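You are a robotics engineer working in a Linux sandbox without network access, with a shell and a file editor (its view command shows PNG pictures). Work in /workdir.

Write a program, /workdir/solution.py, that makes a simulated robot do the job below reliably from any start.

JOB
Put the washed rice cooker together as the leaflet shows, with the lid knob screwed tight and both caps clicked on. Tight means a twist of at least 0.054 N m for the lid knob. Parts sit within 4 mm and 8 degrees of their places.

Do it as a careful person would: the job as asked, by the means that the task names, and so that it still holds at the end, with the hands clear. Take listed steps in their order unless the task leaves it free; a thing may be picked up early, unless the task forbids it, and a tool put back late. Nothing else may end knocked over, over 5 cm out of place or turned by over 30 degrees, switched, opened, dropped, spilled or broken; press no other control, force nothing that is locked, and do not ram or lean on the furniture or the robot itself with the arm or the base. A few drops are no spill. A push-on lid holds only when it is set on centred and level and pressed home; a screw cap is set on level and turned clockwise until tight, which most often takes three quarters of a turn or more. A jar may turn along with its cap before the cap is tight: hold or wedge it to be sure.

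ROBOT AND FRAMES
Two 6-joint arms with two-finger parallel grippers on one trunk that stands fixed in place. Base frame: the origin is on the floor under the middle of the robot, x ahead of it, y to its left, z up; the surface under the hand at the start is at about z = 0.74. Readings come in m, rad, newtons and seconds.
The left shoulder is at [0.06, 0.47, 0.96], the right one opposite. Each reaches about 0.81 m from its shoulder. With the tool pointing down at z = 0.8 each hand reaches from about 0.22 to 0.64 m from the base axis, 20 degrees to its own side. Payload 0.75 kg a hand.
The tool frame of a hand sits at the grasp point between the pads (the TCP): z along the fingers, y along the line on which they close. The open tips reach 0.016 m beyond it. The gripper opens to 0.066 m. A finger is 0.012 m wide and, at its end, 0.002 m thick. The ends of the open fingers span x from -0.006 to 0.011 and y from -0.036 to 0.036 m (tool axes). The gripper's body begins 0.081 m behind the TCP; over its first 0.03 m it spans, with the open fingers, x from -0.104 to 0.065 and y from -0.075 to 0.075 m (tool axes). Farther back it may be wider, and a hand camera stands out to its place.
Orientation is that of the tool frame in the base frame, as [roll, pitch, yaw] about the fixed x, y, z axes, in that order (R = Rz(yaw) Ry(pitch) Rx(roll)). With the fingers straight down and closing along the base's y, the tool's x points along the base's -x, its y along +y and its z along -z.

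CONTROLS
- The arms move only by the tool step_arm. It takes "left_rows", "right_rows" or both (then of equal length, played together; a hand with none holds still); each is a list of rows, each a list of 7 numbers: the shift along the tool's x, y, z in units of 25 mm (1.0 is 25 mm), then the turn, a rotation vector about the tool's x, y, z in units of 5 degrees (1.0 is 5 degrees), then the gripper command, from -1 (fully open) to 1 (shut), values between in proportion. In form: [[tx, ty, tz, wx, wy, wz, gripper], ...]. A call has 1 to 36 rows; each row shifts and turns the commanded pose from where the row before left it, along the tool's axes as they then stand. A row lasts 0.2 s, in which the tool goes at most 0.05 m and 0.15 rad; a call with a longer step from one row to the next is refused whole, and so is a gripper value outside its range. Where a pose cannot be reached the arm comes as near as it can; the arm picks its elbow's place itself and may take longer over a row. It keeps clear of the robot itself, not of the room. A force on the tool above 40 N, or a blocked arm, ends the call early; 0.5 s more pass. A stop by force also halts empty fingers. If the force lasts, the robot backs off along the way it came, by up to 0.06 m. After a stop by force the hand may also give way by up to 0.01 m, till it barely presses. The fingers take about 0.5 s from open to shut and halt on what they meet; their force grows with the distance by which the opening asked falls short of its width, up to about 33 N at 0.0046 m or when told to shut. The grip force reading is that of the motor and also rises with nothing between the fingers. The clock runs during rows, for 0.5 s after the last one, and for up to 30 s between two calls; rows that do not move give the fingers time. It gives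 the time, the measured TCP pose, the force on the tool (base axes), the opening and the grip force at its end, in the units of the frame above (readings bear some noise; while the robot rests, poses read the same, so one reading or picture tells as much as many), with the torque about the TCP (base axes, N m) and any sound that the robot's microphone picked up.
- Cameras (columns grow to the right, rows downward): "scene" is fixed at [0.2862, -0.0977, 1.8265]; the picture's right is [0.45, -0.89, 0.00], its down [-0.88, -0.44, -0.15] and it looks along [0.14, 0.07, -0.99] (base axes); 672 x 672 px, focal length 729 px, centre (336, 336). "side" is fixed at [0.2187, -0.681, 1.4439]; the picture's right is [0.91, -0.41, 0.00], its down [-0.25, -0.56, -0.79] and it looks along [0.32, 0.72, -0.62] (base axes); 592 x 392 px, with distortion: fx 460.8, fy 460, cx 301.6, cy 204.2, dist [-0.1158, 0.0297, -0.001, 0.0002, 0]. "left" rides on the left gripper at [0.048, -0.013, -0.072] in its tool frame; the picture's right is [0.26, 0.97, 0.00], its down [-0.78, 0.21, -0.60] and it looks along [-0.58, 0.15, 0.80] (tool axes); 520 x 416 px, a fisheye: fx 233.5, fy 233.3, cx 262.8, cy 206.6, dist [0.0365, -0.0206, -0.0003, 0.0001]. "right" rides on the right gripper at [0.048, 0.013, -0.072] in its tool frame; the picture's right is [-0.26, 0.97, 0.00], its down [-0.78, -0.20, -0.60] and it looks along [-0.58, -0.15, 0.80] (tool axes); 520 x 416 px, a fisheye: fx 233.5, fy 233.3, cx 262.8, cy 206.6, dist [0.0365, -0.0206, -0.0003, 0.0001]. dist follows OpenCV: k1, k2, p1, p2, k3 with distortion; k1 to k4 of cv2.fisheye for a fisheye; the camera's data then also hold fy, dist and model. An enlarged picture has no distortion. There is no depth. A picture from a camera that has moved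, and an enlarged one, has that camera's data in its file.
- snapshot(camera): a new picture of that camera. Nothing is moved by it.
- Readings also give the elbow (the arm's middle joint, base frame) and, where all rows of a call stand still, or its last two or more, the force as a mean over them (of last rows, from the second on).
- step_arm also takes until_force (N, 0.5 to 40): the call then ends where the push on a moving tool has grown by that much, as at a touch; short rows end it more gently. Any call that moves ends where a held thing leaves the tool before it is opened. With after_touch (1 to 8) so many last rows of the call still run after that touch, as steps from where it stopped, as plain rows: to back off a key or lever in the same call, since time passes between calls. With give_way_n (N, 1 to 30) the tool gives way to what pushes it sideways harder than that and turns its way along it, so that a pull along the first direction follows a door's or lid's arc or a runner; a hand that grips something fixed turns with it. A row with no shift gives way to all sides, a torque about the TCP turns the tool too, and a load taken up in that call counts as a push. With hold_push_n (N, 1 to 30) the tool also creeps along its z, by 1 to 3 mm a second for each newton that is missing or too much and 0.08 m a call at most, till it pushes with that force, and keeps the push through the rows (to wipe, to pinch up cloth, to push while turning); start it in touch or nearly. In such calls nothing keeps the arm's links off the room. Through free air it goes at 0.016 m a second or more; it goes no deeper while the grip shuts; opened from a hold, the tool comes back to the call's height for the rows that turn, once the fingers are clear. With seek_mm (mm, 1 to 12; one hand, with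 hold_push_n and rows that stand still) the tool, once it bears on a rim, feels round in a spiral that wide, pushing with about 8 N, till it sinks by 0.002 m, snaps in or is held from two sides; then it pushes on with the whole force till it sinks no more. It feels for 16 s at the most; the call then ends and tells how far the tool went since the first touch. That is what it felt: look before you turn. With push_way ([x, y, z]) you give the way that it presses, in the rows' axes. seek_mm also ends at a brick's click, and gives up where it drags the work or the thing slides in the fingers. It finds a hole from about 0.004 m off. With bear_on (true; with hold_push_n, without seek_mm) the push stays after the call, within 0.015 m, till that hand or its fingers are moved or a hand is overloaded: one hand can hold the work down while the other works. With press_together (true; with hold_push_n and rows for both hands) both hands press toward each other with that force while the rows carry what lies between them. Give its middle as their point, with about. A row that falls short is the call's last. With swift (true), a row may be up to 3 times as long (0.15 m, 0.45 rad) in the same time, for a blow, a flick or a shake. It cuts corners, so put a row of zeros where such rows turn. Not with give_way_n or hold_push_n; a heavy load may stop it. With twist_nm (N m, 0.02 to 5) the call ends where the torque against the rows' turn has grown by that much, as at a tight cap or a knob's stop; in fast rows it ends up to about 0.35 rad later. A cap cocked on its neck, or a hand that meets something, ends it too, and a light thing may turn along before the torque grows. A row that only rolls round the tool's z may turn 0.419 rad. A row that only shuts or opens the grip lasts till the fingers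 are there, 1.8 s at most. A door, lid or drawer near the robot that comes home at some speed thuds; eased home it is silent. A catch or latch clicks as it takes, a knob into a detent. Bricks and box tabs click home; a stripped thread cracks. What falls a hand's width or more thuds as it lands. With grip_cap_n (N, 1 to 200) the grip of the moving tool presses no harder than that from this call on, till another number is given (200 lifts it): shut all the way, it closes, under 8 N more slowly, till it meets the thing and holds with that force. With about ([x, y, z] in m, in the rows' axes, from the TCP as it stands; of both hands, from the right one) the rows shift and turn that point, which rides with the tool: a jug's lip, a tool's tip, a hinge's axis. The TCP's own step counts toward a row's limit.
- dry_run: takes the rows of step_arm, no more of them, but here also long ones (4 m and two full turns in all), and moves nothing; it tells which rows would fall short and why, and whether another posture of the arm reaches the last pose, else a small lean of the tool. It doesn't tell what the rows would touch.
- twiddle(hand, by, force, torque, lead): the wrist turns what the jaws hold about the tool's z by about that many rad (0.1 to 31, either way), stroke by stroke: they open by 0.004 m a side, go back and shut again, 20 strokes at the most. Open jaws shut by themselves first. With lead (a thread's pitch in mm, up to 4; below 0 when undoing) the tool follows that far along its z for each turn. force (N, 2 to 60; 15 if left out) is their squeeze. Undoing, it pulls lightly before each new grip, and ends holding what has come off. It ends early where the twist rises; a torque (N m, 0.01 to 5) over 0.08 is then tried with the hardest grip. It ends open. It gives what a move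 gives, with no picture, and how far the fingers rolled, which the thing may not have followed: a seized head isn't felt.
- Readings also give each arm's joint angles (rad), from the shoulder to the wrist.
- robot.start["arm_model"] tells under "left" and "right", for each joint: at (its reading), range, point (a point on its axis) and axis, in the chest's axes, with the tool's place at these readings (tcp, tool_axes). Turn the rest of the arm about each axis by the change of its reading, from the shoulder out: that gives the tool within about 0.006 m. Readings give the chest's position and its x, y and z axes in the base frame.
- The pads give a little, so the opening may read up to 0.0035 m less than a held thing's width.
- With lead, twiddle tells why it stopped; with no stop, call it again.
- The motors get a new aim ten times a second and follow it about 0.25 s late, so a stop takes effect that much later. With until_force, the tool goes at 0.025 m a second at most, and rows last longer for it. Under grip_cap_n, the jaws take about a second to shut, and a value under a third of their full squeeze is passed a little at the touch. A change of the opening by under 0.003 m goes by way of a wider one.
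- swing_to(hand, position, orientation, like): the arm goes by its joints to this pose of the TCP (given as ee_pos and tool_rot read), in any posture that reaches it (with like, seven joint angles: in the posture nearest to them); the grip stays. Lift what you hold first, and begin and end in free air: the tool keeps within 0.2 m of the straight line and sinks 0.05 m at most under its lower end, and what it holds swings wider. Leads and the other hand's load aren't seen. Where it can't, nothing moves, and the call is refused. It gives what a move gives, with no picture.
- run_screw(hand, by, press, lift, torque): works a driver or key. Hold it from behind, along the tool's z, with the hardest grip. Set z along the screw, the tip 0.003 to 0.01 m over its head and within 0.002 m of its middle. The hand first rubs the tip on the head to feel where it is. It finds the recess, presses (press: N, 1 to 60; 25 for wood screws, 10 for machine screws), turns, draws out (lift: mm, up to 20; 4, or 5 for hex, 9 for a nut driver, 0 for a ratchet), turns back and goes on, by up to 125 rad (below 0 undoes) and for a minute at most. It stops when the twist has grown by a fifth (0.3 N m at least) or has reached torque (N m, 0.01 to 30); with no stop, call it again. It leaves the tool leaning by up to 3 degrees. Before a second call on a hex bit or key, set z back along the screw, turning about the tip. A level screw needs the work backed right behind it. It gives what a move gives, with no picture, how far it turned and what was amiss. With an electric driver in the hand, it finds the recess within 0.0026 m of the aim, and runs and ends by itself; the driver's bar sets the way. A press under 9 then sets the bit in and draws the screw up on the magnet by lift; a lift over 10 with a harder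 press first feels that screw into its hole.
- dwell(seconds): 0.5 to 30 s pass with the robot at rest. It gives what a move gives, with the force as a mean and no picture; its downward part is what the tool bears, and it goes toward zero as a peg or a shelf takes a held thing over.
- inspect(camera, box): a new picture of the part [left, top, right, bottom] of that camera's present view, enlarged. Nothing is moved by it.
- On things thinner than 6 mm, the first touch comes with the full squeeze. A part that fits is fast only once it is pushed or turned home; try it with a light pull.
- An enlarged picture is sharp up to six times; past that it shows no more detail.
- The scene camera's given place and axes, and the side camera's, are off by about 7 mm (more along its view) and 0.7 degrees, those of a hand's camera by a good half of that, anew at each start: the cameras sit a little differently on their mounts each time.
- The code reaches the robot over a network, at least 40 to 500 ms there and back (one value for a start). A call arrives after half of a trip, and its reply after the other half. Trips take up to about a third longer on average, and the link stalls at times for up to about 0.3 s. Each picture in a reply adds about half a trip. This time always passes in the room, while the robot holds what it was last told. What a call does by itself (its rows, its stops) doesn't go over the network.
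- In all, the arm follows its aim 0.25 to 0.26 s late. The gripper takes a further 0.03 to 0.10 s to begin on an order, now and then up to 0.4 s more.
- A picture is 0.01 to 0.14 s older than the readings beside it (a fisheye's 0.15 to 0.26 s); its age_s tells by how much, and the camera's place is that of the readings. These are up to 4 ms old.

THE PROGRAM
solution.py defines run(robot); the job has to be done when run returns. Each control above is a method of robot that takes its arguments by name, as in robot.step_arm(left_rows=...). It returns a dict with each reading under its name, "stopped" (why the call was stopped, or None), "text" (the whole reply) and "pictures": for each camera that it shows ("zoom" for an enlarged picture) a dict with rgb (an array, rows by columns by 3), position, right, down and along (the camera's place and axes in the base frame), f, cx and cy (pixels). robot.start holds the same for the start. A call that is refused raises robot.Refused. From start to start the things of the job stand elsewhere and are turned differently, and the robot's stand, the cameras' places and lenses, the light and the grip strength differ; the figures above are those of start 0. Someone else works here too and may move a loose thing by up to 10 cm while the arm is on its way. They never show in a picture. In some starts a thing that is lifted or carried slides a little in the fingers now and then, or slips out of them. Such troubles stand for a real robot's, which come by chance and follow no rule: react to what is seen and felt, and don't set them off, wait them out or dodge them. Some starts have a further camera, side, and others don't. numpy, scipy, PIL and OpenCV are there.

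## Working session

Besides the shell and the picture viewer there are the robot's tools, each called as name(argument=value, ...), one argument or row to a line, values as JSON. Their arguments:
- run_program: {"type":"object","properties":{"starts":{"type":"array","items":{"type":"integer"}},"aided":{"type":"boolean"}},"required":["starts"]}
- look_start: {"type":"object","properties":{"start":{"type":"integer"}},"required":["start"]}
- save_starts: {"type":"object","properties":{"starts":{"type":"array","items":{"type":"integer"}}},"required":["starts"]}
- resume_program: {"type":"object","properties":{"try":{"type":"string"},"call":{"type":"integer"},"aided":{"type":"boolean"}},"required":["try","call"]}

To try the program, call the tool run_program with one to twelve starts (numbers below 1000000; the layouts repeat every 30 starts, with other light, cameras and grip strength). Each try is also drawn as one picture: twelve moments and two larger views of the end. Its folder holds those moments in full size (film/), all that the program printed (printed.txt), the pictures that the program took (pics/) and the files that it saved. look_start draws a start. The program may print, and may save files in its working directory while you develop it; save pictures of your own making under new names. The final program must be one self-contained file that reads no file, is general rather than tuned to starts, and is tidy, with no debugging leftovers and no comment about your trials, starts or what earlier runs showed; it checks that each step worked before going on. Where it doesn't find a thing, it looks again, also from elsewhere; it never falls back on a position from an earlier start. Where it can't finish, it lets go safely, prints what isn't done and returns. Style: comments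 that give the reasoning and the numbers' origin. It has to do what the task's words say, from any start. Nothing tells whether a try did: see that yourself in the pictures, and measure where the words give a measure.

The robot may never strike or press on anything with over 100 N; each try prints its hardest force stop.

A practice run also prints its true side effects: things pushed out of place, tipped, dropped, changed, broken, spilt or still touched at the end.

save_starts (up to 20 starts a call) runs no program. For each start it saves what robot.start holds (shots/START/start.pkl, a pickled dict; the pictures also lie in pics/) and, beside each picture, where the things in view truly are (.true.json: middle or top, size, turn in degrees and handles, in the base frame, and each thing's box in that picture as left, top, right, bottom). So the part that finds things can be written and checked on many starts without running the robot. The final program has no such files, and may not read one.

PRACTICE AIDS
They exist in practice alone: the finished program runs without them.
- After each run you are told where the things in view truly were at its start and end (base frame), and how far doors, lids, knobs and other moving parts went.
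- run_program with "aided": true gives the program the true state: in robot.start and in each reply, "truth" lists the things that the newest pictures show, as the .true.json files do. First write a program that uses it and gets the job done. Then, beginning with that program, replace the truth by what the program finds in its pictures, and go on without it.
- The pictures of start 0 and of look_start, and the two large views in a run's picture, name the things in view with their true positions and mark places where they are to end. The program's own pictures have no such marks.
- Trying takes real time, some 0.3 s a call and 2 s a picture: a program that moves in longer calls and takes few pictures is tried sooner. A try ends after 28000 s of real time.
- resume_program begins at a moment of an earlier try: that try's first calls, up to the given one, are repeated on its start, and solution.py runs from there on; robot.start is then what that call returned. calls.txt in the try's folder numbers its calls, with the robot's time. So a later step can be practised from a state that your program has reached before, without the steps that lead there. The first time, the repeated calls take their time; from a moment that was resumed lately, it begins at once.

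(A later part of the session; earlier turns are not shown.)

```bash
cd /workdir; cat src/00*.py src/10_math.py src/20_shape.py src/30_view.py 2>/dev/null
```

```text
import contextlib
import copy
import itertools

import cv2
import numpy as np
from scipy.optimize import least_squares, nnls
from scipy.spatial import ConvexHull
from scipy.spatial.transform import Rotation

MM = 1e-3
DEG = np.pi / 180
X, Y, Z = np.eye(3)


# ---------------------------------------------------------------- poses

def turn(vector):
    return cv2.Rodrigues(np.asarray(vector, float))[0]


def turn_vector(matrix):
    return Rotation.from_matrix(matrix[:3, :3]).as_rotvec()


def turns(axis, angles):
    """Rotation matrices about one axis."""
    cross = np.cross(np.eye(3), axis)
    angles = np.asarray(angles, float)[..., None, None]
    return np.eye(3) + np.sin(angles) * cross + (1 - np.cos(angles)) * (cross @ cross)


def frame(rotation=np.eye(3), place=(0, 0, 0)):
    """A pose, or a stack of poses."""
    pose = np.zeros(np.broadcast_shapes(rotation.shape[:-2], np.shape(place)[:-1]) + (4, 4))
    pose[..., :3, :3], pose[..., :3, 3], pose[..., 3, 3] = rotation, place, 1
    return pose


def shift(vector):
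    return frame(place=vector)


def spin(vector):
    return frame(turn(vector))


def inverse(pose):
    back = pose[..., :3, :3].swapaxes(-1, -2)
    return frame(back, -(back @ pose[..., :3, 3:])[..., 0])


def carry(pose, points):
    if pose.ndim > 2:
        return points @ pose[..., :3, :3].swapaxes(-1, -2) + pose[..., None, :3, 3]
    return np.asarray(points, float) @ pose[:3, :3].T + pose[:3, 3]


def nudged(pose, step):
    """The pose shifted by step[:3] and turned about its own origin by step[3:], in the outer axes."""
    return frame(turn(step[3:]) @ pose[:3, :3], pose[:3, 3] + step[:3])


def gap(a, b):
    """The step that takes pose a to pose b (see nudged)."""
    return np.r_[b[:3, 3] - a[:3, 3], turn_vector(b[:3, :3] @ a[:3, :3].T)]


def norm(vectors):
    return np.linalg.norm(vectors, axis=-1)


def unit(vectors):
    return vectors / (norm(vectors)[..., None] + 1e-12)


def dot(a, b):
    return (a * b).sum(-1)


def heading(vector):
    return np.arctan2(vector[..., 1], vector[..., 0])


def wrap(angle, period=2 * np.pi):
    return (angle + period / 2) % period - period / 2


def tilt(pose):
    return np.arccos(np.clip(pose[..., 2, 2], -1, 1))



def between(a, b, count):
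    """Poses on the straight way from a to b, without a."""
    return np.array([nudged(a, gap(a, b) * share) for share in np.arange(1, count + 1) / count])


def tool_pose(place, course, lean=0.0):
    """Fingers down, then leant so that they point along the course. The hand's camera is on the near side."""
    return frame(turns(Z, course) @ turns(Y, np.pi - lean), place)

# ---------------------------------------------------------------- shapes

def cuboid(x0, x1, y0, y1, z0, z1):
    return [[(x0, y0, z), (x1, y0, z), (x1, y1, z), (x0, y1, z)] for z in (z0, z1)]


class Shape:
    """A rigid thing as the edges that a picture shows of it and the solids that hide them.

    Sizes are given in mm. An edge sample is a row of: point, tangent, the normals of the two faces
    that meet there, and the radius to which the edge is rounded.
    """

    def __init__(self):
        self.edges, self.blocks, self.cones, self.turned = np.zeros((0, 13)), [], [], []
        self.skin = np.zeros((0, 3))  # points on its surface

    def add_edge(self, points, tangent, face_a, face_b, radius):
        columns = [np.broadcast_to(c, points.shape) for c in (points, tangent, face_a, face_b)]
        self.edges = np.vstack([self.edges, np.column_stack(columns + [np.full(len(points), radius)])])

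    def convex(self, ends, radius, spacing, sign):
        """Adds the edges of the solid between two like polygons and gives its planes."""
        a, b = np.array(ends, float) * MM
        n = len(a)
        faces = [a, b] + [np.array([a[i], a[(i + 1) % n], b[(i + 1) % n], b[i]]) for i in range(n)]
        normals = [unit(np.cross(f[1] - f[0], f[2] - f[0]) * 1e6) for f in faces]
        normals = [m * np.sign(m @ (f[0] - np.vstack([a, b]).mean(0))) for m, f in zip(normals, faces)]
        for i in range(n if spacing else 0):
            j = (i + 1) % n
            for p, q, f, g in ((a[i], a[j], 0, i + 2), (b[i], b[j], 1, i + 2), (a[j], b[j], i + 2, j + 2)):
                count = max(1, int(norm(q - p) / MM / spacing + 0.37))
                share = 0.08 + 0.84 * (np.arange(count) + 0.5) / count
                self.add_edge(p + share[:, None] * (q - p), unit(q - p), sign * normals[f], sign * normals[g],
                              radius * MM)
        return np.array([[*m, m @ f[0]] for m, f in zip(normals, faces)])

    def block(self, ends, radius=0.0, hollow=None, spacing=1.5):
        outer = self.convex(ends, radius, spacing, 1)
        inner = None
        if hollow is not None:
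            inner = self.convex(hollow, 0, spacing, -1)
            # The hollow's mouth lies in a face of the block, which is one of the faces at its edges.
            for plane in outer:
                for columns in (slice(6, 9), slice(9, 12)):
                    at_mouth = abs(self.edges[:, :3] @ plane[:3] - plane[3]) < 1e-6
                    self.edges[at_mouth & (self.edges[:, columns] @ plane[:3] < -0.999), columns] = plane[:3]
                inner[abs(inner - plane).max(1) < 1e-6, 3] += 1
            inner[:, 3] += 0.05 * MM
        self.blocks.append((outer, inner))
        low, high = np.array(ends, float) * MM
        rings = np.linspace(low, high, 5)
        self.skin = np.vstack([self.skin, np.linspace(rings, np.roll(rings, 1, 1), 4, False).reshape(-1, 3)])
        return self

    def hull(self, points):
        """A solid that only hides things."""
        self.blocks.append((ConvexHull(np.array(points, float) * MM).equations * [1, 1, 1, -1], None))
        return self

    def lathe(self, profile, at=(0, 0), count=48):
        """A turned solid about z. The profile (r, z, rounding) runs outward below and inward on top.

        A corner without a rounding shows no usable edge.
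        """
        corners = np.array([p[:2] for p in profile], float) * MM
        along = unit(np.diff(corners, axis=0) * 1e3)
        outward = np.column_stack([along[:, 1], -along[:, 0]])
        angle = np.arange(count) * 2 * np.pi / count
        radial = np.column_stack([np.cos(angle), np.sin(angle), 0 * angle])
        middle = np.array([*at, 0]) * MM
        for i in range(1, len(profile) - 1):
            if len(profile[i]) == 3:
                faces = [radial * r + Z * z for r, z in outward[i - 1:i + 1]]
                self.add_edge(middle + radial * corners[i, 0] + Z * corners[i, 1], np.cross(Z, radial), *faces,
                              profile[i][2] * MM)
        self.cones += [(middle, *p, *q) for p, q in zip(corners, corners[1:])]
        self.turned.append((middle, np.vstack([corners[:1] * [0, 1], corners, corners[-1:] * [0, 1]])))
        self.skin = np.vstack([self.skin] + [middle + r * radial[::count // 16] + z * Z for r, z in corners if r])
        return self

    def distance(self, points):
        """From each point to the solid, below zero inside. Off a block's corners it comes out a little short."""
        least = np.full(len(points), np.inf)
        for outer, inner in self.blocks:
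            away = (points @ outer[:, :3].T - outer[:, 3]).max(1)
            if inner is not None:
                away = np.maximum(away, (inner[:, 3] - points @ inner[:, :3].T).min(1))
            least = np.minimum(least, away)
        for middle, corners in self.turned:
            r, z = norm(points[:, :2] - middle[:2]), points[:, 2]
            square, inside = np.full(len(points), np.inf), np.zeros(len(points), bool)
            for (r0, z0), (dr, dz) in zip(corners, np.diff(corners, axis=0)):
                if dr or dz:
                    share = np.clip(((r - r0) * dr + (z - z0) * dz) / (dr * dr + dz * dz), 0, 1)
                    square = np.minimum(square, (r - r0 - share * dr) ** 2 + (z - z0 - share * dz) ** 2)
                if dz:
                    inside ^= ((z > z0) != (z > z0 + dz)) & (r < r0 + (z - z0) * dr / dz)
            least = np.minimum(least, np.where(inside, -1, 1) * np.sqrt(square))
        return least

    def hides(self, eye, points):
        ray = points - eye
        end = 1 - 0.3 * MM / norm(ray)
        hidden = np.zeros(len(points), bool)

        def span(planes):
            rate = ray @ planes[:, :3].T + 1e-12
            meet = (planes[:, 3] - planes[:, :3] @ eye) / rate
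            return (np.where(rate < 0, meet, 0).max(1).clip(0),
                    np.minimum(np.where(rate > 0, meet, 1).min(1), end))

        for outer, inner in self.blocks:
            enter, leave = span(outer)
            hit = enter < leave
            if inner is not None:
                free_from, free_to = span(inner)
                hit &= (free_from > enter) | (free_to < leave)
            hidden |= hit
        for middle, r0, z0, r1, z1 in self.cones:
            start = eye - middle
            if abs(z1 - z0) < 1e-6:
                t = (z0 - start[2]) / (ray[:, 2] + 1e-12)
                r = norm(start[:2] + t[:, None] * ray[:, :2])
                hidden |= (t > 0) & (t < end) & ((r - r0) * (r - r1) < 0)
                continue
            slope = (r1 - r0) / (z1 - z0)
            r_start, r_rate = r0 + slope * (start[2] - z0), slope * ray[:, 2]
            a = dot(ray[:, :2], ray[:, :2]) - r_rate ** 2 + 1e-15
            b = ray[:, :2] @ start[:2] - r_start * r_rate
            square = b * b - a * (start[:2] @ start[:2] - r_start ** 2)
            for root in (-1, 1):
                t = (-b + root * np.sqrt(abs(square))) / a
                z = start[2] + t * ray[:, 2]
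                hidden |= (square > 0) & (t > 0) & (t < end) & ((z - z0) * (z - z1) < 0)
        return hidden

    def outline(self, eye):
        """Edge points and tangents as seen from the eye, a point just outside of each, and whether
        the edge faces the eye at all and is a border of the silhouette."""
        point, tangent, a, b, radius = np.split(self.edges, [3, 6, 9, 12], axis=1)
        sight = unit(point - eye)
        shows_a, shows_b = dot(a, sight) < 0, dot(b, sight) < 0
        middle = unit(a + b)
        # On a rounded edge the silhouette lies where the sight line grazes the rounding.
        graze = unit(np.cross(tangent, sight))
        graze *= np.sign(dot(graze, middle))[:, None]
        border = shows_a != shows_b
        seen = point + radius * (np.where(border[:, None], graze, middle) - middle / dot(middle, a)[:, None])
        rows = [(seen, tangent, point + 0.15 * MM * middle, shows_a | shows_b, border)]
        for centre, r0, z0, r1, z1 in self.cones:
            if z1 - z0 > max(2 * abs(r1 - r0), 4 * MM) and min(r0, r1) > 0:
                start = eye - centre
                cosine = (r0 + (r1 - r0) / (z1 - z0) * (start[2] - z0)) / (norm(start[:2]) + 1e-9)
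                share = np.linspace(0.2, 0.8, int(np.clip((z1 - z0) / (2 * MM) + 0.37, 3, 10)))[:, None]
                for side in (-1, 1):
                    angle = heading(start) + side * np.arccos(np.clip(cosine, -1, 1))
                    radial = np.array([np.cos(angle), np.sin(angle), 0])
                    low, high = centre + r0 * radial + z0 * Z, centre + r1 * radial + z1 * Z
                    line = low + share * (high - low)
                    there = np.full(len(line), abs(cosine) < 0.95)
                    rows.append((line, 0 * line + unit(high - low), line + 0.15 * MM * radial, there, there))
        return [np.concatenate(column) for column in zip(*rows)]


# ---------------------------------------------------------------- pictures

PIXEL_ORIGIN = 0.5  # the cameras' data count from a pixel's corner, arrays from its middle
EDGE_STEP = 0.12  # a step in brightness of this share counts as half an edge
SEEN, SURE, PLAIN = 0.22, 0.32, 0.39  # a fit's score is 0.35 to 0.65 on the right thing, and below 0.22 on none
HUES = np.array([[1, 0, 0], [-1, 1, 1], [0, -1, 0]], np.float32)


class Lens:
    """A camera's projection and its pose in the world."""

    def __init__(self, picture):
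        self.size = np.array(picture['rgb'].shape[1::-1])
        self.focal = np.array([picture['f'], picture.get('fy', picture['f'])])
        self.centre = np.array([picture['cx'], picture['cy']]) - PIXEL_ORIGIN
        self.fisheye = picture.get('model') == 'fisheye'
        self.dist = np.array(picture.get('dist', np.zeros(5)), float)
        axes = np.column_stack([picture['right'], picture['down'], picture['along']])
        self.pose = frame(Rotation.from_matrix(axes).as_matrix(), picture['position'])

    @property
    def eye(self):
        return self.pose[:3, 3]

    def pixels(self, points):
        local = (points - self.eye) @ self.pose[:3, :3]
        k = self.dist
        if self.fisheye:
            off_axis = norm(local[..., :2]) + 1e-12
            angle = np.arctan2(off_axis, local[..., 2])
            flat = local[..., :2] * (angle * np.polyval([*k[3::-1], 1], angle ** 2) / off_axis)[..., None]
        else:
            flat = local[..., :2] / np.maximum(local[..., 2:], 1e-4)
            flat = flat * np.polyval([k[1], k[0], 1], np.minimum(dot(flat, flat), 1.5))[..., None]
        return flat * self.focal + self.centre

    def rays(self, pixels):
        """Sight lines through pixels of a picture without distortion."""
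        flat = (np.asarray(pixels, float) - self.centre) / self.focal
        return np.concatenate([flat, np.ones_like(flat[..., :1])], -1) @ self.pose[:3, :3].T

    def on_level(self, pixels, height):
        ray = self.rays(pixels)
        return self.eye + ray * ((height - self.eye[2]) / ray[..., 2:])

    def box_around(self, point, radius):
        """The square of the picture that holds a ball, moved inside the borders; None if the ball is out of view."""
        middle = self.pixels(point)
        if (point - self.eye) @ self.pose[:3, 2] < 0.01 or not self.shows(middle):
            return None
        half = np.clip(self.focal[0] * np.arctan(radius / norm(point - self.eye)), 20, self.size.min() / 2 - 1)
        middle = np.clip(middle, half, self.size - half)
        return [int(b) for b in (*(middle - half), *(middle + half))]

    def shows(self, pixels, margin=3):
        inside = ((pixels > margin) & (pixels < self.size - 1 - margin)).all(-1)
        if self.fisheye:
            inside &= norm(pixels - self.centre) < 1.08 * self.focal[0]  # the picture's round border
        return inside


def sample(image, pixels):
    flat = np.ascontiguousarray(pixels.reshape(len(pixels), -1, 2), np.float32)
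    values = cv2.remap(image, flat, None, cv2.INTER_LINEAR, borderMode=cv2.BORDER_REPLICATE)
    return values.reshape(pixels.shape[:-1] + image.shape[2:])


class View(Lens):
    """A picture prepared for finding edges. `screens` lists (shape, pose) of what may stand in the way."""

    def __init__(self, picture):
        super().__init__(picture)
        self.rgb = np.ascontiguousarray(picture['rgb'])
        self.screens = []
        # In the logarithm an edge in shadow is as strong as in the light; the offset keeps the grain down.
        self.tone = np.log(cv2.GaussianBlur(self.rgb.astype(np.float32), (0, 0), 0.8) + 14)
        self.blurred = {}

    def slopes(self, blur):
        """Gradients along columns and rows, of the brightness and of two colour differences."""
        if blur not in self.blurred:
            mix = np.array([[0.33, 0.34, 0.33], [1.0, -1.0, 0], [0.4, 0.4, -0.8]], np.float32)
            image = cv2.GaussianBlur(self.tone @ mix.T, (0, 0), blur)
            scale = np.hypot(blur, 1.2) * 2.5 / 8  # a sharp step of 1 then gives a slope of about 1
            self.blurred[blur] = [cv2.Sobel(image, -1, 1 - i, i, scale=scale) for i in (0, 1)]
        return self.blurred[blur]

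    def strength(self, pixels, normals, blur):
        """How clearly an edge with these normals shows at these pixels, from 0 to nearly 1."""
        by_x, by_y = (sample(s, pixels) for s in self.slopes(blur))
        normals = normals.reshape(len(normals), *[1] * (pixels.ndim - 2), 2).astype(np.float32)
        across = norm(by_x * normals[..., :1] + by_y * normals[..., 1:])
        along = norm(by_y * normals[..., :1] - by_x * normals[..., 1:])
        step = np.maximum(across - along, 0)
        return step / (step + EDGE_STEP)

    def edges(self, shape, pose, spacing=3.0):
        """The visible edge samples of a shape: their index, world points, pixels and normals in the picture."""
        eye = carry(inverse(pose), self.eye)
        point, tangent, outside, facing, _ = shape.outline(eye)
        world = carry(pose, point)
        pixels = self.pixels(world)
        index = np.flatnonzero(facing & self.shows(pixels))
        index = index[~shape.hides(eye, outside[index])]
        for other, place in self.screens:
            if other is not shape and len(index):
                back = inverse(place)
                index = index[~other.hides(carry(back, self.eye), carry(back @ pose, outside[index]))]
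        along = unit(self.pixels(world[index] + 1e-4 * tangent[index] @ pose[:3, :3].T) - pixels[index])
        # Samples that crowd in the picture tell nothing new.
        cell = np.column_stack([pixels[index] // spacing, abs(along[:, 0]) > 0.7])
        first = np.sort(np.unique(cell, axis=0, return_index=True)[1])
        index, along = index[first], along[first]
        return index, world[index], pixels[index], along[:, ::-1] * [1, -1]

    def match(self, pixels, normals, reach):
        """For each sample: the offset along its normal to the likeliest edge within reach, and its strength."""
        blur = 0.7 if reach < 7 else 1.5 if reach < 16 else 3.0
        offsets = np.linspace(-reach, reach, 25)
        lines = pixels[:, None] + offsets[:, None] * normals[:, None]
        aside = normals[:, None, ::-1] * [1, -1] * (1 + blur)
        profile = sum(self.strength(lines + k * aside, normals, blur) for k in (-1, 0, 1)) / 3
        left, here, right = profile[:, :-2], profile[:, 1:-1], profile[:, 2:]
        worth = here * ((here >= left) & (here > right)) * np.exp(-1.5 * (offsets[1:-1] / reach) ** 2)
        best = np.arange(len(pixels)), worth.argmax(1)
        between = (right - left)[best] / (2 * (2 * here - left - right)[best] + 1e-9)
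        return offsets[1:-1][best[1]] + np.clip(between, -0.5, 0.5) * reach / 12, here[best] * (worth[best] > 0)

    def rates(self, world, normals, origin):
        """Pixels along each normal per step (see nudged) of a pose with this origin."""
        here = self.pixels(world)
        by_shift = np.column_stack([dot(self.pixels(world + 1e-5 * axis) - here, normals) for axis in (X, Y, Z)]) / 1e-5
        return np.hstack([by_shift, np.cross(world - origin, by_shift)])

    def coloured(self, colour, white):
        """The pixels that pass a test of their red to green, green to blue and brightness (logarithms, against a grey)."""
        return colour(*np.moveaxis(self.tone @ HUES - white, -1, 0)).astype(np.float32)

    def cover(self, thing, pose):
        """The pixels within a thing's outline."""
        corners = cv2.convexHull(np.clip(self.pixels(carry(pose, thing.shape.skin)), -5e3, 5e3).astype(np.int32))
        return cv2.fillConvexPoly(np.zeros(self.rgb.shape[:2], np.float32), corners, 1.0)

    def scale(self, point):
        """Pixels per metre at that point."""
        return self.focal[0] / norm(point - self.eye)


class Fit:
    """A pose found in pictures: how well the edges agree (0 to 1) and what they tell of it (an inverse covariance)."""

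    def __init__(self, pose, score, info, count):
        self.pose, self.score, self.info, self.count = pose, score, info, count
        # A wrong pose may score well by the few edges that it shows; the right one has more of them agree.
        self.evidence = (score - SEEN) * count


def doubts(pose, pivot, sizes):
    """The spread (see refine) of a pose that may shift along the pivot's axes and turn about them by these sizes."""
    axes = pivot[:3, :3].T
    steps = np.block([[axes, 0 * axes], [np.cross(axes, pose[:3, 3] - pivot[:3, 3]), axes]])
    return steps.T * sizes


def refine(views, shape, pose, spread, reaches=(12, 8, 5, 3, 3), anchor=None):
    """Moves a shape (or one for each view) onto the edges in the views.

    `spread` is the doubt about the anchor pose: 3 shifts and 3 turns, or six likely steps as columns.
    """
    shapes = shape if isinstance(shape, list) else [shape] * len(views)
    anchor = pose if anchor is None else anchor
    spread = np.diag(spread) if np.ndim(spread) == 1 else spread
    prior = np.linalg.inv(spread @ spread.T)
    info, weight = np.zeros((6, 6)), np.zeros(0)
    for reach in reaches:
        rows = []
        for view, shape in zip(views, shapes):
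            _, world, pixels, normals = view.edges(shape, pose)
            if len(world):
                rows.append((view.rates(world, normals, pose[:3, 3]), *view.match(pixels, normals, reach)))
        if not rows:
            return Fit(pose, 0.0, info, 0)
        rates, offsets, strength = (np.concatenate(column) for column in zip(*rows))
        step, pull = np.zeros(6), prior @ gap(pose, anchor)
        for width in (1.0, 0.6, 0.4, 0.3, 0.3):
            weight = strength / (1 + ((offsets - rates @ step) / max(width * reach, 1.2)) ** 2) ** 2
            # Neighbouring samples share their error, so all of them count as some 40 with a pixel of noise.
            trust = weight * min(1, 80 / len(weight)) / max(1, reach / 5) ** 2
            info = rates.T @ (rates * trust[:, None])
            step = np.linalg.solve(info + prior, rates.T @ (offsets * trust) + pull)
        pose = nudged(pose, step)
    return Fit(pose, weight.mean(), info, len(weight))


def slides(view, shape, pose, radius, count=3, level=False, steps=24):
    """The best few poses among shifts of up to `radius` across the view (or along the level, as on a table)."""
    _, world, pixels, normals = view.edges(shape, pose, spacing=6)
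    if len(world) < 6:
        return []
    keep = np.unique(np.linspace(0, len(world) - 1, 160).astype(int))
    middle = world.mean(0)
    span = max(radius * view.scale(middle), 4)
    pitch = max(span / steps, 2.0)
    ticks = np.arange(-int(span / pitch), int(span / pitch) + 1) * pitch
    moves = np.stack(np.meshgrid(ticks, ticks), -1)
    blur = 1.5 if pitch < 3 else 3.0 if pitch < 6 else 5.0
    worth = view.strength(pixels[keep, None, None] + moves, normals[keep], blur).mean(0)
    peaks = np.argwhere(worth >= cv2.dilate(worth, np.ones((3, 3))))
    peaks = peaks[np.argsort(-worth[tuple(peaks.T)])[:count]]
    basis = np.array([X, Y]) if level else np.linalg.svd((middle - view.eye)[None])[2][1:]
    rate = (view.pixels(middle + 1e-4 * basis) - view.pixels(middle)) / 1e-4
    return [(worth[tuple(p)], shift(moves[tuple(p)] @ np.linalg.inv(rate) @ basis) @ pose) for p in peaks]


def locate(views, shape, guesses, spread, radius, count=3, level=False):
    """The best fit of a shape near any of the guessed poses. The search runs in the first view."""
    starts = [s for guess in guesses for s in slides(views[0], shape, guess, radius, count, level)]
    starts = [pose for _, pose in sorted(starts, key=lambda s: -s[0])[:count]] or guesses[:1]
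    fits = [refine(views, shape, start, spread, (14, 9, 6, 4)) for start in starts]
    best = max(fits, key=lambda f: f.score)
    return refine(views, shape, best.pose, spread, (5, 3, 3), anchor=starts[fits.index(best)])
```

```bash
cd /workdir; cat src/40_arm.py src/50_things.py src/55_room.py
```

```text
# ---------------------------------------------------------------- arms

# Link lengths from robot.start["arm_model"]: the upper arm is 0.3 m long with a 0.06 m kink.
UPPER_ARM, KINK, FOREARM, HAND = np.hypot(0.3, 0.06), np.arctan2(0.06, 0.3), 0.3, 0.1997
REAL_JOINTS = [0, 1, 3, 4, 5, 6]  # the third of the seven readings is a dummy
# Friction gives each joint a play: half of the way that its aim must go back before it follows (rad, measured).
# The shoulder also hangs below its aim, by so much for each metre that the elbow, the wrist and the tool
# reach out, and its play grows by a share of that.
PLAY = np.array([2.1, 4.5, 6.0, 3.2, 4.0, 3.4]) * 1e-3
SAG_PER_M, PLAY_PER_SAG = (0.015, 0.0184, 0.0173), 0.72
SHOULDER, ELBOW = np.eye(6)[1:3]
PLAY_SHARE = np.array([0.8, 1, 0.25, 0.25, 0.25, 0.25])  # of the play that a small step makes up for; more overshoots
SHOULDER_STIFFNESS = 230  # N m/rad, from the force readings while pressing
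# How far the true arm may be from the read one: joint zeros, sag (shoulder, elbow, wrist), base, tool.
ARM_DOUBT = np.r_[0.03, 0.02, 0.02, 0.07, 0.03, 0.03, 0.02, 0.01, 0.01, [0.015] * 3, [0.006] * 3, [0.002] * 3, [0.007] * 3]
OPEN = 0.066
PAD = np.array([2.5, 0, 10]) * MM  # the middle of the pads' front part, in the tool's axes


def finger_edges(width):
    """The sharp edges of both fingers that the hand's camera sees, measured in its pictures."""
    shape = Shape()
    lines = [((-2.4, 0, 16), (-22.1, 5.5, -40), 24), ((-2.4, 0, 16), (7.3, 0, 16), 6),
             ((7.3, 1.9, 16), (14.6, 17.8, -20), 18)]
    for side in (-1, 1):
        for start, end, count in lines:
            start, end = (np.array([start, end]) * MM + Y * width / 2) * [1, side, 1]
            shape.add_edge(np.linspace(start, end, count + 2)[1:-1], unit(end - start), X, X, 0)
    return shape


def finger_screen(width):
    """A little more than what the fingers hide from the hand's camera."""
    tip = [(-3.4, -0.7, 17), (8.3, -0.7, 17), (8.3, 3, 17), (-3.4, 3, 17),
           (-23, 4.7, -40), (-24, 27, -40), (20, 29.5, -40), (22, 4.7, -40)]
    root = [(-17, 3, -22), (19, 3, -22), (19, 21, -22), (31, 5, -38), (31, 29, -38), (32, 6, -52), (32, 30, -52),
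            (-29, 5, -52), (-29, 30, -52), (-20, 7, -85), (20, 7, -85), (-20, 30, -85), (20, 30, -85)]
    shape = Shape()
    for side, corners in itertools.product((-1, 1), (tip, root)):
        shape.hull((np.array(corners) + Y * width / MM / 2) * [1, side, 1])
    return shape


class Trouble(Exception):
    """A step went wrong in a way that calls for letting go and a fresh look."""


class Arm:
    """One arm. Joints are as they are read; `pose` and `solve` go between them and where the fingers truly are."""

    def __init__(self, robot, name):
        self.robot, self.name = robot, name
        self.sign = -1 if name == 'left' else 1
        model = robot.start['arm_model'][name]
        self.shoulder = np.array(robot.start['chest position']) + model['point'][1]
        self.low, self.high = np.array(model['range'])[REAL_JOINTS].T
        self.low[4] = 0.12  # a wrist that stays bent one way never passes its singular pose
        self.low[2] = 0.51  # the straighter the elbow, the more roughly the robot follows a small step
        self.base, self.mount = np.eye(4), np.eye(4)
        self.sightings = []
        self.set_errors(np.zeros(len(ARM_DOUBT)))
        self.lead = np.zeros(6)  # how far each joint's aim is ahead of it
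        self.balked = 0.0  # the way down that the hand was lately asked and has not gone; it presses by about 0.7 N a mm
        self.opening, self.heard = OPEN, ''
        self.take_reading(robot.start)
        self.lens = Lens(robot.start['pictures'][name])
        self.camera = inverse(self.read_pose) @ self.lens.pose

    # -- geometry

    def links(self, joints):
        """The elbow, the wrist and the tool's pose of an arm without errors, in the base frame."""
        q = np.moveaxis(joints, -1, 0)
        waist = turns(Z, self.sign * q[0])
        elbow = self.shoulder + UPPER_ARM * (waist @ turns(Y, q[1] + KINK))[..., 2]
        fore = waist @ turns(Y, q[1] + q[2])
        wrist = elbow + FOREARM * fore[..., 2]
        hand = fore @ turns(Z, self.sign * q[3]) @ turns(Y, q[4]) @ turns(Z, self.sign * q[5])
        return elbow, wrist, frame(hand, wrist + HAND * hand[..., 2])

    def unfold(self, pose, straightest=KINK):
        """The joints of an arm without errors for a pose in the base frame, or as near to it as that elbow allows."""
        wrist = pose[..., :3, 3] - HAND * pose[..., :3, 2] - self.shoulder
        span = np.minimum(norm(wrist), abs(UPPER_ARM + FOREARM * np.exp(1j * (straightest - KINK))))
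        rise = np.arccos(np.clip((UPPER_ARM ** 2 + span ** 2 - FOREARM ** 2) / (2 * UPPER_ARM * span), -1, 1))
        bend = np.arccos(np.clip((span ** 2 - UPPER_ARM ** 2 - FOREARM ** 2) / (2 * UPPER_ARM * FOREARM), -1, 1))
        upper = np.arctan2(norm(wrist[..., :2]), wrist[..., 2]) - rise
        hand = (turns(Z, heading(wrist)) @ turns(Y, upper + bend)).swapaxes(-1, -2) @ pose[..., :3, :3]
        return np.stack([self.sign * heading(wrist), upper - KINK, bend + KINK, self.sign * heading(hand[..., 2]),
                         tilt(hand), self.sign * np.arctan2(hand[..., 2, 1], -hand[..., 2, 0])], -1)

    def set_errors(self, errors):
        self.errors = errors
        self.origin = nudged(np.eye(4), errors[9:15]) @ self.base
        self.tool = nudged(np.eye(4), errors[15:])

    def bent(self, joints):
        """What each joint truly has more than it reads: its zero's error and its sag under the arm's weight."""
        upper, fore = joints[..., 1] + KINK, joints[..., 1] + joints[..., 2]
        hand = np.sin(fore) * np.cos(joints[..., 4]) + np.cos(fore) * np.sin(joints[..., 4]) * np.cos(joints[..., 3])
        more = np.zeros(joints.shape) + self.errors[:6]
        more[..., 1] += self.errors[6] * (0.5 * np.sin(upper) + 0.3 * np.sin(fore) - 0.5)
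        more[..., 2] += self.errors[7] * (np.sin(fore) - 1 + 0.2 * hand)
        more[..., 4] += self.errors[8] * hand
        return more

    def pose(self, joints=None):
        joints = self.joints if joints is None else joints
        return self.origin @ self.links(joints + self.bent(joints))[2] @ self.tool

    def solve(self, poses):
        true = self.unfold(inverse(self.origin) @ poses @ inverse(self.tool), self.low[2] - 0.05 + self.errors[2])
        return true - self.bent(true - self.bent(true))

    def room(self, joints):
        """How far the joints are from their ends (rad); below zero is out of reach."""
        return np.minimum(joints - self.low, self.high - joints).min(-1) - 0.04

    def learn(self, joints, fit):
        """Takes in a sighting of the fixed things, which showed them at fit.pose instead of at the origin."""
        # The model can't follow the arm more closely than 0.4 mm and 0.1 degrees at the hand.
        seen = inverse(fit.pose) @ self.pose(joints)
        lever = np.eye(6)
        lever[:3, 3:] = np.cross(seen[:3, 3], np.eye(3))
        doubt = lever @ np.linalg.inv(fit.info + np.eye(6)) @ lever.T + np.diag([0.4 * MM] * 3 + [0.1 * DEG] * 3) ** 2
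        self.sightings.append((joints, seen, np.linalg.cholesky(np.linalg.inv(doubt)).T))

        def misfit(errors):
            self.set_errors(errors)
            return np.concatenate([errors / ARM_DOUBT] + [w @ gap(s, self.pose(q)) for q, s, w in self.sightings])

        self.set_errors(least_squares(misfit, self.errors, x_scale=ARM_DOUBT, loss='soft_l1', f_scale=2.5).x)

    # -- moves

    def take_reading(self, reply):
        self.reply = reply
        # The pose is given more finely than the joints are.
        rotation = Rotation.from_euler('xyz', reply[self.name + '_tool_rot']).as_matrix()
        self.read_pose = frame(rotation, reply[self.name + '_ee_pos'])
        self.joints = self.unfold(self.read_pose)
        self.width = reply[self.name + '_width']

    def reaches(self, joints):
        """How far the elbow, the wrist and the tool stand out from the shoulder."""
        elbow, wrist, tool = self.links(joints)
        outward = turns(Z, self.sign * joints[..., 0])[..., 0]
        return np.stack([dot(p - self.shoulder, outward) for p in (elbow, wrist, tool[..., :3, 3])], -1)

    def sag(self, joints):
        return (self.reaches(joints) @ SAG_PER_M)[..., None] * SHOULDER

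    def play(self, joints):
        return PLAY + PLAY_PER_SAG * self.sag(joints)

    def strain(self, joints, push):
        """The further lead of the shoulder that presses the hand down by so many newtons."""
        return push * self.reaches(joints)[..., 2:] / SHOULDER_STIFFNESS * SHOULDER

    def row(self, step=np.zeros(6)):
        return [*map(float, step[:3] / 0.025), *map(float, step[3:] / (5 * DEG)), float(1 - 2 * self.opening / OPEN)]

    def send(self, rows, **options):
        for first in range(0, len(rows), 36):
            self.take_reading(self.robot.step_arm(**{self.name + '_rows': rows[first:first + 36]}, **options))
            self.heard += ' '.join(line for line in self.reply['text'].splitlines() if line.startswith('heard'))
            if self.reply['stopped'] or 'out of reach' in self.reply['text']:
                self.lead = self.sag(self.joints)  # both set the aim to the reading
                raise Trouble(self.reply['stopped'] or 'the arm fell short')

    def follow(self, path, pace=0.045, rest=2, push=0.0, **options):
        """Goes through the joint postures of the path, at most `pace` metres a row, making up for the joints' play."""
        start, self.balked = self.joints, 0.0
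        path = np.vstack([start, np.clip(path, self.low - 0.06 * ELBOW, self.high)])
        path = np.vstack([start] + [np.linspace(a, b, int(abs(b - a).max() / 0.02) + 2)[1:]
                                    for a, b in zip(path, path[1:])])
        turned, slacks = start, [np.clip(self.lead / self.play(start), -1, 1)]
        for joints in path[1:]:
            moved = abs(joints - turned) > 3e-4
            slacks.append(np.where(moved, np.sign(joints - turned), slacks[-1]))
            turned = np.where(moved, joints, turned)
        aims = path + self.play(path) * slacks + self.strain(path, push)
        self.drive(np.vstack([start + self.lead, aims[1:]]), pace, rest, **options)
        play = self.play(self.joints)
        self.lead = np.where(SHOULDER * push, self.lead, np.clip(self.lead, -play, play))
        # A shoulder that has just moved freely is at the end of its play, however wide that is here.
        way, since = slacks[-1][1], np.flatnonzero(np.r_[True, np.array(slacks)[1:, 1] != slacks[-1][1]])[-1]
        asked, went = way * (path[-1, 1] - path[since, 1]), way * (self.joints[1] - path[since, 1])
        if not push and went > max(2e-3, min(0.5 * asked, 0.008)):
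            self.lead[1] = way * play[1]

    def drive(self, aims, pace, rest, **options):
        """Leads the joints' aims through these postures, of which the first is the present aim."""
        last, aims = aims[-1], aims - self.sag(aims)
        poses = self.links(aims)[2]
        steps = np.array([gap(a, b) for a, b in zip(poses, poses[1:])])
        cost = np.max([norm(steps[:, :3]) / pace, norm(steps[:, 3:]) / min(0.14, 6 * pace),
                       abs(np.diff(aims, axis=0)).max(1) / 0.2], 0)
        way = np.r_[0, np.cumsum(cost + 1e-9)]
        # The first and the last row of a long way are half as long, which spares what is carried a jolt.
        sizes = np.ones(int(np.ceil(way[-1]))) if way[-1] < 3 else np.r_[0.5, np.ones(int(way[-1])), 0.5]
        marks = np.r_[0, np.cumsum(sizes)] / sizes.sum() * way[-1]
        poses = self.links(np.column_stack([np.interp(marks, way, column) for column in aims.T]))[2]
        rows = [self.row(gap(np.eye(4), inverse(a) @ b)) for a, b in zip(poses, poses[1:])]
        self.send(rows + [self.row()] * rest, **options)
        self.lead = last - self.joints

    def rates(self, point):
        """The step (see nudged) of a point of the tool for each radian of each joint, as columns."""
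        poses = self.pose(self.joints + np.vstack([np.zeros(6), 1e-5 * np.eye(6)])) @ shift(point)
        return np.column_stack([gap(poses[0], pose) for pose in poses[1:]]) / 1e-5

    def miss(self, goal, point):
        return gap(self.pose() @ shift(point), goal @ shift(point))

    def creep(self, miss, point, far=False, push=0.0, gain=1.0):
        """Adds to the joints' aims what makes up a small miss (see nudged) of a point of the tool.

        The shoulder has so much play that it serves only to come down from afar and to press by `push` newtons.
        The other joints do the rest at the cost of a slight tilt: a degree weighs as much as half a millimetre.
        """
        weights = np.array([1, 1, 0.35] + [0.1 if far else 0.03] * 3)
        rates = weights[:, None] * self.rates(point)
        for free in (1 - SHOULDER * (not far), 1 - SHOULDER):
            change = np.linalg.lstsq(np.vstack([rates * free, 0.012 * np.eye(6)]), np.r_[weights * miss, np.zeros(6)], rcond=None)[0]
            if change[1] >= 0:
                break
        play = self.play(self.joints)
        lead = np.where(abs(change) > 3e-4, np.sign(change) * play, self.lead)
        # An idle shoulder's aim is drawn back into its play, where the robot's own unrest can't move it.
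        lead[1] = (play + self.strain(self.joints, push))[1] if push or change[1] > 3e-4 else min(lead[1], play[1] - 0.008)
        step = np.where(SHOULDER, 1, gain) * change + PLAY_SHARE * (lead - self.lead)
        height, asked = carry(self.pose(), point)[2], -gain * miss[2]
        self.drive(self.joints + self.lead + np.outer([0, 1], step), 0.008, 2)
        went = height - carry(self.pose(), point)[2]
        self.lead, self.balked = lead, max(self.balked * (went < 0.4 * abs(asked)) + asked - max(went, 0), 0)

    def ease(self, point):
        """Takes back the steps down that the hand could not follow, and with them its push."""
        if self.balked > 2 * MM:
            self.creep(np.r_[Z * self.balked, 0, 0, 0], point)

    def lower(self, goal, point, height=0.0, within=0.8 * MM, way=Z, floor=-np.inf):
        """Comes down along a way, in ever shorter steps, till a point of the tool is that high over its place at the goal.

        Every step lands a millimetre or so off by chance, so less is asked after some. A point that gets
        below the height `floor` has slipped into its place, and is left there.
        """
        for count in range(12):
            miss = self.miss(goal, point)
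            above, aside, slack = -miss[2] - height, miss[:3] - way * miss[2], max(0.25 + 0.15 * count, 1)
            if -miss[2] < floor or (max(abs(above) / (1.5 * MM), norm(aside) / within) < slack and norm(miss[3:]) < 4 * DEG):
                break
            if self.balked > 0.012:
                self.ease(point)
                raise Trouble('something is in the way')
            far = above > 4 * MM
            miss[:3] = aside - way * (min(0.6 * above, 0.03) if far else above)
            self.creep(miss, point, far, gain=0.8)
        return self.miss(goal, point)

    def sink(self, goal, point, free):
        """Goes down till a point of the tool is at its place or rests on something, and gives the height left.

        Below the height `free` nothing is expected before the goal, so the steps are longer there.
        """
        for count in range(24):
            miss = self.miss(goal, point)
            height = -miss[2]
            if height < 1 * MM or self.balked > 6 * MM:
                break
            far = 7 * MM < height < free and self.balked < 4 * MM
            miss[2] = -min(0.6 * height, 0.01) if far else -min(height + 1 * MM, 3.5 * MM)
            if count < 4 and height > free + 3 * MM and norm(miss[:2]) > 1.2 * MM:
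                miss[2] = 0  # so far aside it would land on the rim
            self.creep(miss, point, far)
            note('   sink', self.miss(goal, point) * 1e3, 'balk %.1f' % (self.balked * 1e3), 'Fz', self.reply[self.name + '_contact_force'][2])
        self.ease(point)
        return height

    def line(self, pose, **options):
        """Goes straight to the pose."""
        here = self.pose()
        self.follow(self.solve(between(here, pose, int(norm(gap(here, pose)[:3]) / 0.01) + 1)), **options)

    def set_fingers(self, opening, **options):
        self.opening = float(np.clip(opening, 0, OPEN))
        self.send([self.row()] * 2, **options)

    def check_hold(self, width):
        """The pads give by up to 3.5 mm; empty fingers shut to almost nothing, and press just as hard."""
        if not (max(width - 4.5 * MM, 0.8 * MM) < self.width < width + 2.5 * MM and self.reply[self.name + '_grasp_force'] > 10):
            raise Trouble('the fingers do not hold it')

    def grip(self, width):
        self.set_fingers(0)
        if self.reply[self.name + '_grasp_force'] < 20:  # the gripper is sometimes slow to begin
            self.set_fingers(0)
        self.check_hold(width)

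    # -- the hand's camera

    def eye_pose(self, tool=None):
        return (self.pose() if tool is None else tool) @ self.mount @ self.camera

    def view(self, box=None):
        """A picture, placed by the arm's model."""
        if box is None:
            reply = self.robot.snapshot(camera=self.name)
        else:
            reply = self.robot.inspect(camera=self.name, box=[int(b) for b in box])
        view = View(reply['pictures'][self.name if box is None else 'zoom'])
        view.pose, view.tool = self.eye_pose(), self.pose()
        view.screens = [(finger_screen(self.width), view.tool)]
        return view

    def close_view(self, point=None, radius=None):
        """An enlarged picture of a ball in the world, if the camera has it in view. Without a ball, the whole picture."""
        if point is None:
            return self.view()
        self.lens.pose = self.eye_pose()
        box = self.lens.box_around(point, radius)
        return None if box is None else self.view(box)

    def find_fingers(self):
        """The camera sits a few millimetres off on its mount; the fingers in its pictures tell how."""
        views, shapes = [], []
        for opening in (0.028, OPEN):
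            self.set_fingers(opening)
            view = self.view(FINGER_BOX)
            view.pose, view.screens = inverse(self.pose()) @ view.pose, []
            views.append(view)
            shapes.append(finger_edges(self.width))
        spread = [6 * MM] * 3 + [0.4 * DEG] * 3
        starts = [pose for depth in range(-16, 17, 4) for _, pose in
                  slides(views[0], shapes[0], shift(unit(PAD - views[0].eye) * depth * MM), 14 * MM, 2)]
        fit = max((refine(views, shapes, start, spread, (20, 14, 9, 6, 4, 3), np.eye(4)) for start in starts),
                  key=lambda f: f.score)
        if fit.score > 0.4:
            self.mount = inverse(fit.pose) @ self.mount
        return fit


FINGER_BOX = (150, 90, 380, 320)  # the part of a hand's picture that holds the open fingers


# ---------------------------------------------------------------- the things
# The world's origin is the middle of the cooker's foot, with x from its switch to its back and z up.
# All sizes (mm) were measured in the cameras' pictures. A part's own axes are those of the world when it is in place.

def cooker_shape():
    shape = Shape().lathe([(0, 0), (72, 0), (80.2, 20), (80.2, 99.1, 0), (78.9, 105, 0), (66.8, 105, 0), (63.9, 102, 0),
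                           (63.9, 49.5), (59.7, 49.5, 0), (0, 49.5)], count=128)
    shape.block(cuboid(-110, -70, -30.3, 30.3, 17.7, 42.2), 2)  # the switch's panel
    shape.block(cuboid(-97.5, -95.3, -7.2, 7.2, 42.2, 52), 0.3, spacing=1)  # the switch's blade
    shape.block(cuboid(-24, 24, 84.8, 117, 46.5, 65.5), 0.4, hollow=cuboid(-21.1, 21.1, 87.8, 114, 50, 65.5))  # tray
    shape.block(cuboid(-14, 14, -95, -76, 41, 50), 0.8)  # the tongue's foot
    tongue = [(-7.9, 50), (7.9, 50), (7.9, 74.1), (5.15, 78.2), (-5.15, 78.2), (-7.9, 74.1)]
    return shape.block([[(x, y, z) for x, z in tongue] for y in (-89.6, -86)], 0.3, spacing=1)


def with_board(shape):
    return shape.block(cuboid(-230, 100, -310, 310, -10, 0), 1, spacing=6)


def switch_cap_shape():
    return Shape().block(cuboid(-7.5, 7.5, -13, 13, 0, 14.6), 0.7, cuboid(-1.75, 1.75, -7.8, 7.8, 0, 10), spacing=0.8)


def cup_shape():
    return Shape().block(cuboid(-20, 20, -12, 12, 0, 38), 0.4, cuboid(-17, 17, -9, 9, 4, 38), spacing=1.2)


def pot_shape():
    return Shape().lathe([(0, 0), (60.3, 0, 1), (60.3, 75), (66, 75, 0), (66, 78, 0), (58.2, 78, 0), (58.2, 3), (0, 3)],
                         count=96)


def basket_shape():
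    return Shape().lathe([(0, 0), (56.1, 0, 0), (56.1, 23.7), (66, 23.7, 0), (66, 27, 0), (53.4, 27, 0), (53.4, 4), (8, 4),
                          (8, 36, 1.5), (0, 36)], count=96)


def lid_shape():
    shape = Shape().lathe([(0, 0), (51.5, 0), (51.5, 6), (67, 6, 0), (67, 10, 0), (53.9, 10, 0), (32, 20), (12.2, 24.5),
                           (12.2, 27, 0.5), (0, 27)], count=96)
    shape.lathe([(2.55, 26), (2.55, 38, 0.8), (0, 38)], count=16)  # the stud
    return shape.lathe([(10, 14), (10, 23, 0.5), (5.6, 23), (5.6, 32, 0.3), (3, 32, 0), (3, 27)], at=(37.5, 0), count=32)


def vent_shape():
    """The lid's vent alone, from the height at which its cap sits."""
    return Shape().lathe([(10, -9), (10, 0, 0.5), (5.6, 0), (5.6, 9, 0.3), (3, 9, 0), (3, 4)], count=32)


def knob_shape():
    return Shape().lathe([(3.3, 14), (3.3, 0, 0), (16, 0, 0.5), (16, 22, 3.3), (0, 22)], count=64)


def vent_cap_shape():
    return Shape().lathe([(6, 10), (6, 0, 0), (9.5, 0, 0.5), (9.5, 14, 1), (0, 14)], count=48)


def holder_shape():
    shape = Shape().block(cuboid(-28, 28, -10, 10, 0, 42), 0.4, cuboid(-25, 25, -7, 7, 4, 42), spacing=1.2)
    return shape.block(cuboid(-11.6, 11.6, 10, 18, 0, 30), 0.4, cuboid(-8.6, 8.6, 10.01, 15, 0, 30), spacing=1.2)


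def paddle_shape(stood=False):
    blade = [(-23, 0), (23, 0), (23, 44), (8.5, 70), (-8.5, 70), (-23, 44)]
    handle = [(-8.5, 70), (8.5, 70), (10.3, 141), (6.3, 145), (-6.3, 145), (-10.3, 141)]
    shape = stand_shape() if stood else Shape()
    for outline in (blade, handle):
        shape.block([[(x, y, z + 2 * stood) for x, z in outline] for y in (-4.5, 4.5)], 1.5)
    return shape


def stand_shape():
    return Shape().block(cuboid(-30.3, 30.3, -11.3, 11.3, 0, 32), 0.4, cuboid(-24.5, 24.5, -5.8, 5.8, 2, 32))


# ---------------------------------------------------------------- keeping clear

class Thing:
    """A shape at a pose in the world."""

    home, order = np.eye(4), 1

    def __init__(self, name, shape, pose=None):
        self.name, self.shape, self.pose = name, shape, pose
        self.low, self.high = shape.skin.min(0), shape.skin.max(0)
        self.middle = (self.low + self.high) / 2
        self.radius = norm(shape.skin - self.middle).max()

    def at(self, pose):
        twin = copy.copy(self)
        twin.pose = pose
        return twin

    @property
    def centre(self):
        return carry(self.pose, self.middle)


def finger_points():
    """Points on the finger on the +y side when shut, from its cross-sections (z; x from, to; y from, to)."""
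    sections = np.array([(16, -2.4, 7.3, 0, 2), (0, -8, 11.5, 1.6, 9), (-20, -15, 19, 3.5, 19), (-38, -22, 31, 5.3, 29),
                         (-52, -29, 32, 6, 30), (-81, -20, 20, 7, 30)])
    points = []
    for z in (16, 13, 10, 6, 2, -2, -7, -12, -18, -24, -31, -38, -45, -52, -62, -72):
        x0, x1, y0, y1 = (np.interp(-z, -sections[:, 0], column) for column in sections.T[1:])
        points += [(x, y, z) for x in np.linspace(x0, x1, 3 if z > -10 else 4) for y in (y0, y1)]
        points += [(x, (y0 + y1) / 2, z) for x in (x0, x1) if z < -10]
    return np.array(points) * MM


FINGER = finger_points()
# The rest of the hand as balls (x, y, z, radius): rails, motor, wrist, the bracket at the back, and the camera.
PALM = np.array([(x, y, -94, 18) for x in (-5, 5) for y in range(-60, 61, 20)] +
                [(-12, 0, -120, 38), (-8, 0, -160, 38), (0, 0, -200, 42)] +
                [(x, y, -122, 24) for x in (-55, -78, -100) for y in (-10, 10)] +
                [(x, y, z, 14) for x, z in ((50, -76), (52, -96), (32, -92)) for y in (-14, 0, 14)]) * MM


def hand_balls(opening, load=None):
    """The hand, and what it holds (a thing posed in the tool's axes), as rows of x, y, z and radius."""
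    points = [(FINGER + Y * opening / 2) * [1, side, 1] for side in (-1, 1)]
    if load is not None:
        points.append(carry(load.pose, load.shape.skin))
    return np.vstack([np.pad(np.vstack(points), ((0, 0), (0, 1))), PALM])


def clearance(poses, balls, things, enough=0.03):
    """For each of a stack of poses, the least distance of the balls from the things, up to `enough`."""
    points = carry(poses, balls[:, :3])
    radii = np.broadcast_to(balls[:, 3], points.shape[:2])
    least = np.full(points.shape[:2], enough)
    extent = (norm(balls[:, :3]) + balls[:, 3]).max()
    for thing in things:
        if (norm(poses[:, :3, 3] - thing.centre) < thing.radius + extent + enough).any():
            local = carry(inverse(thing.pose), points)
            near = np.maximum(thing.low - local, local - thing.high).max(-1) - radii < least
            if near.any():
                least[near] = np.minimum(least[near], thing.shape.distance(local[near]) - radii[near])
    return least.min(1)
```

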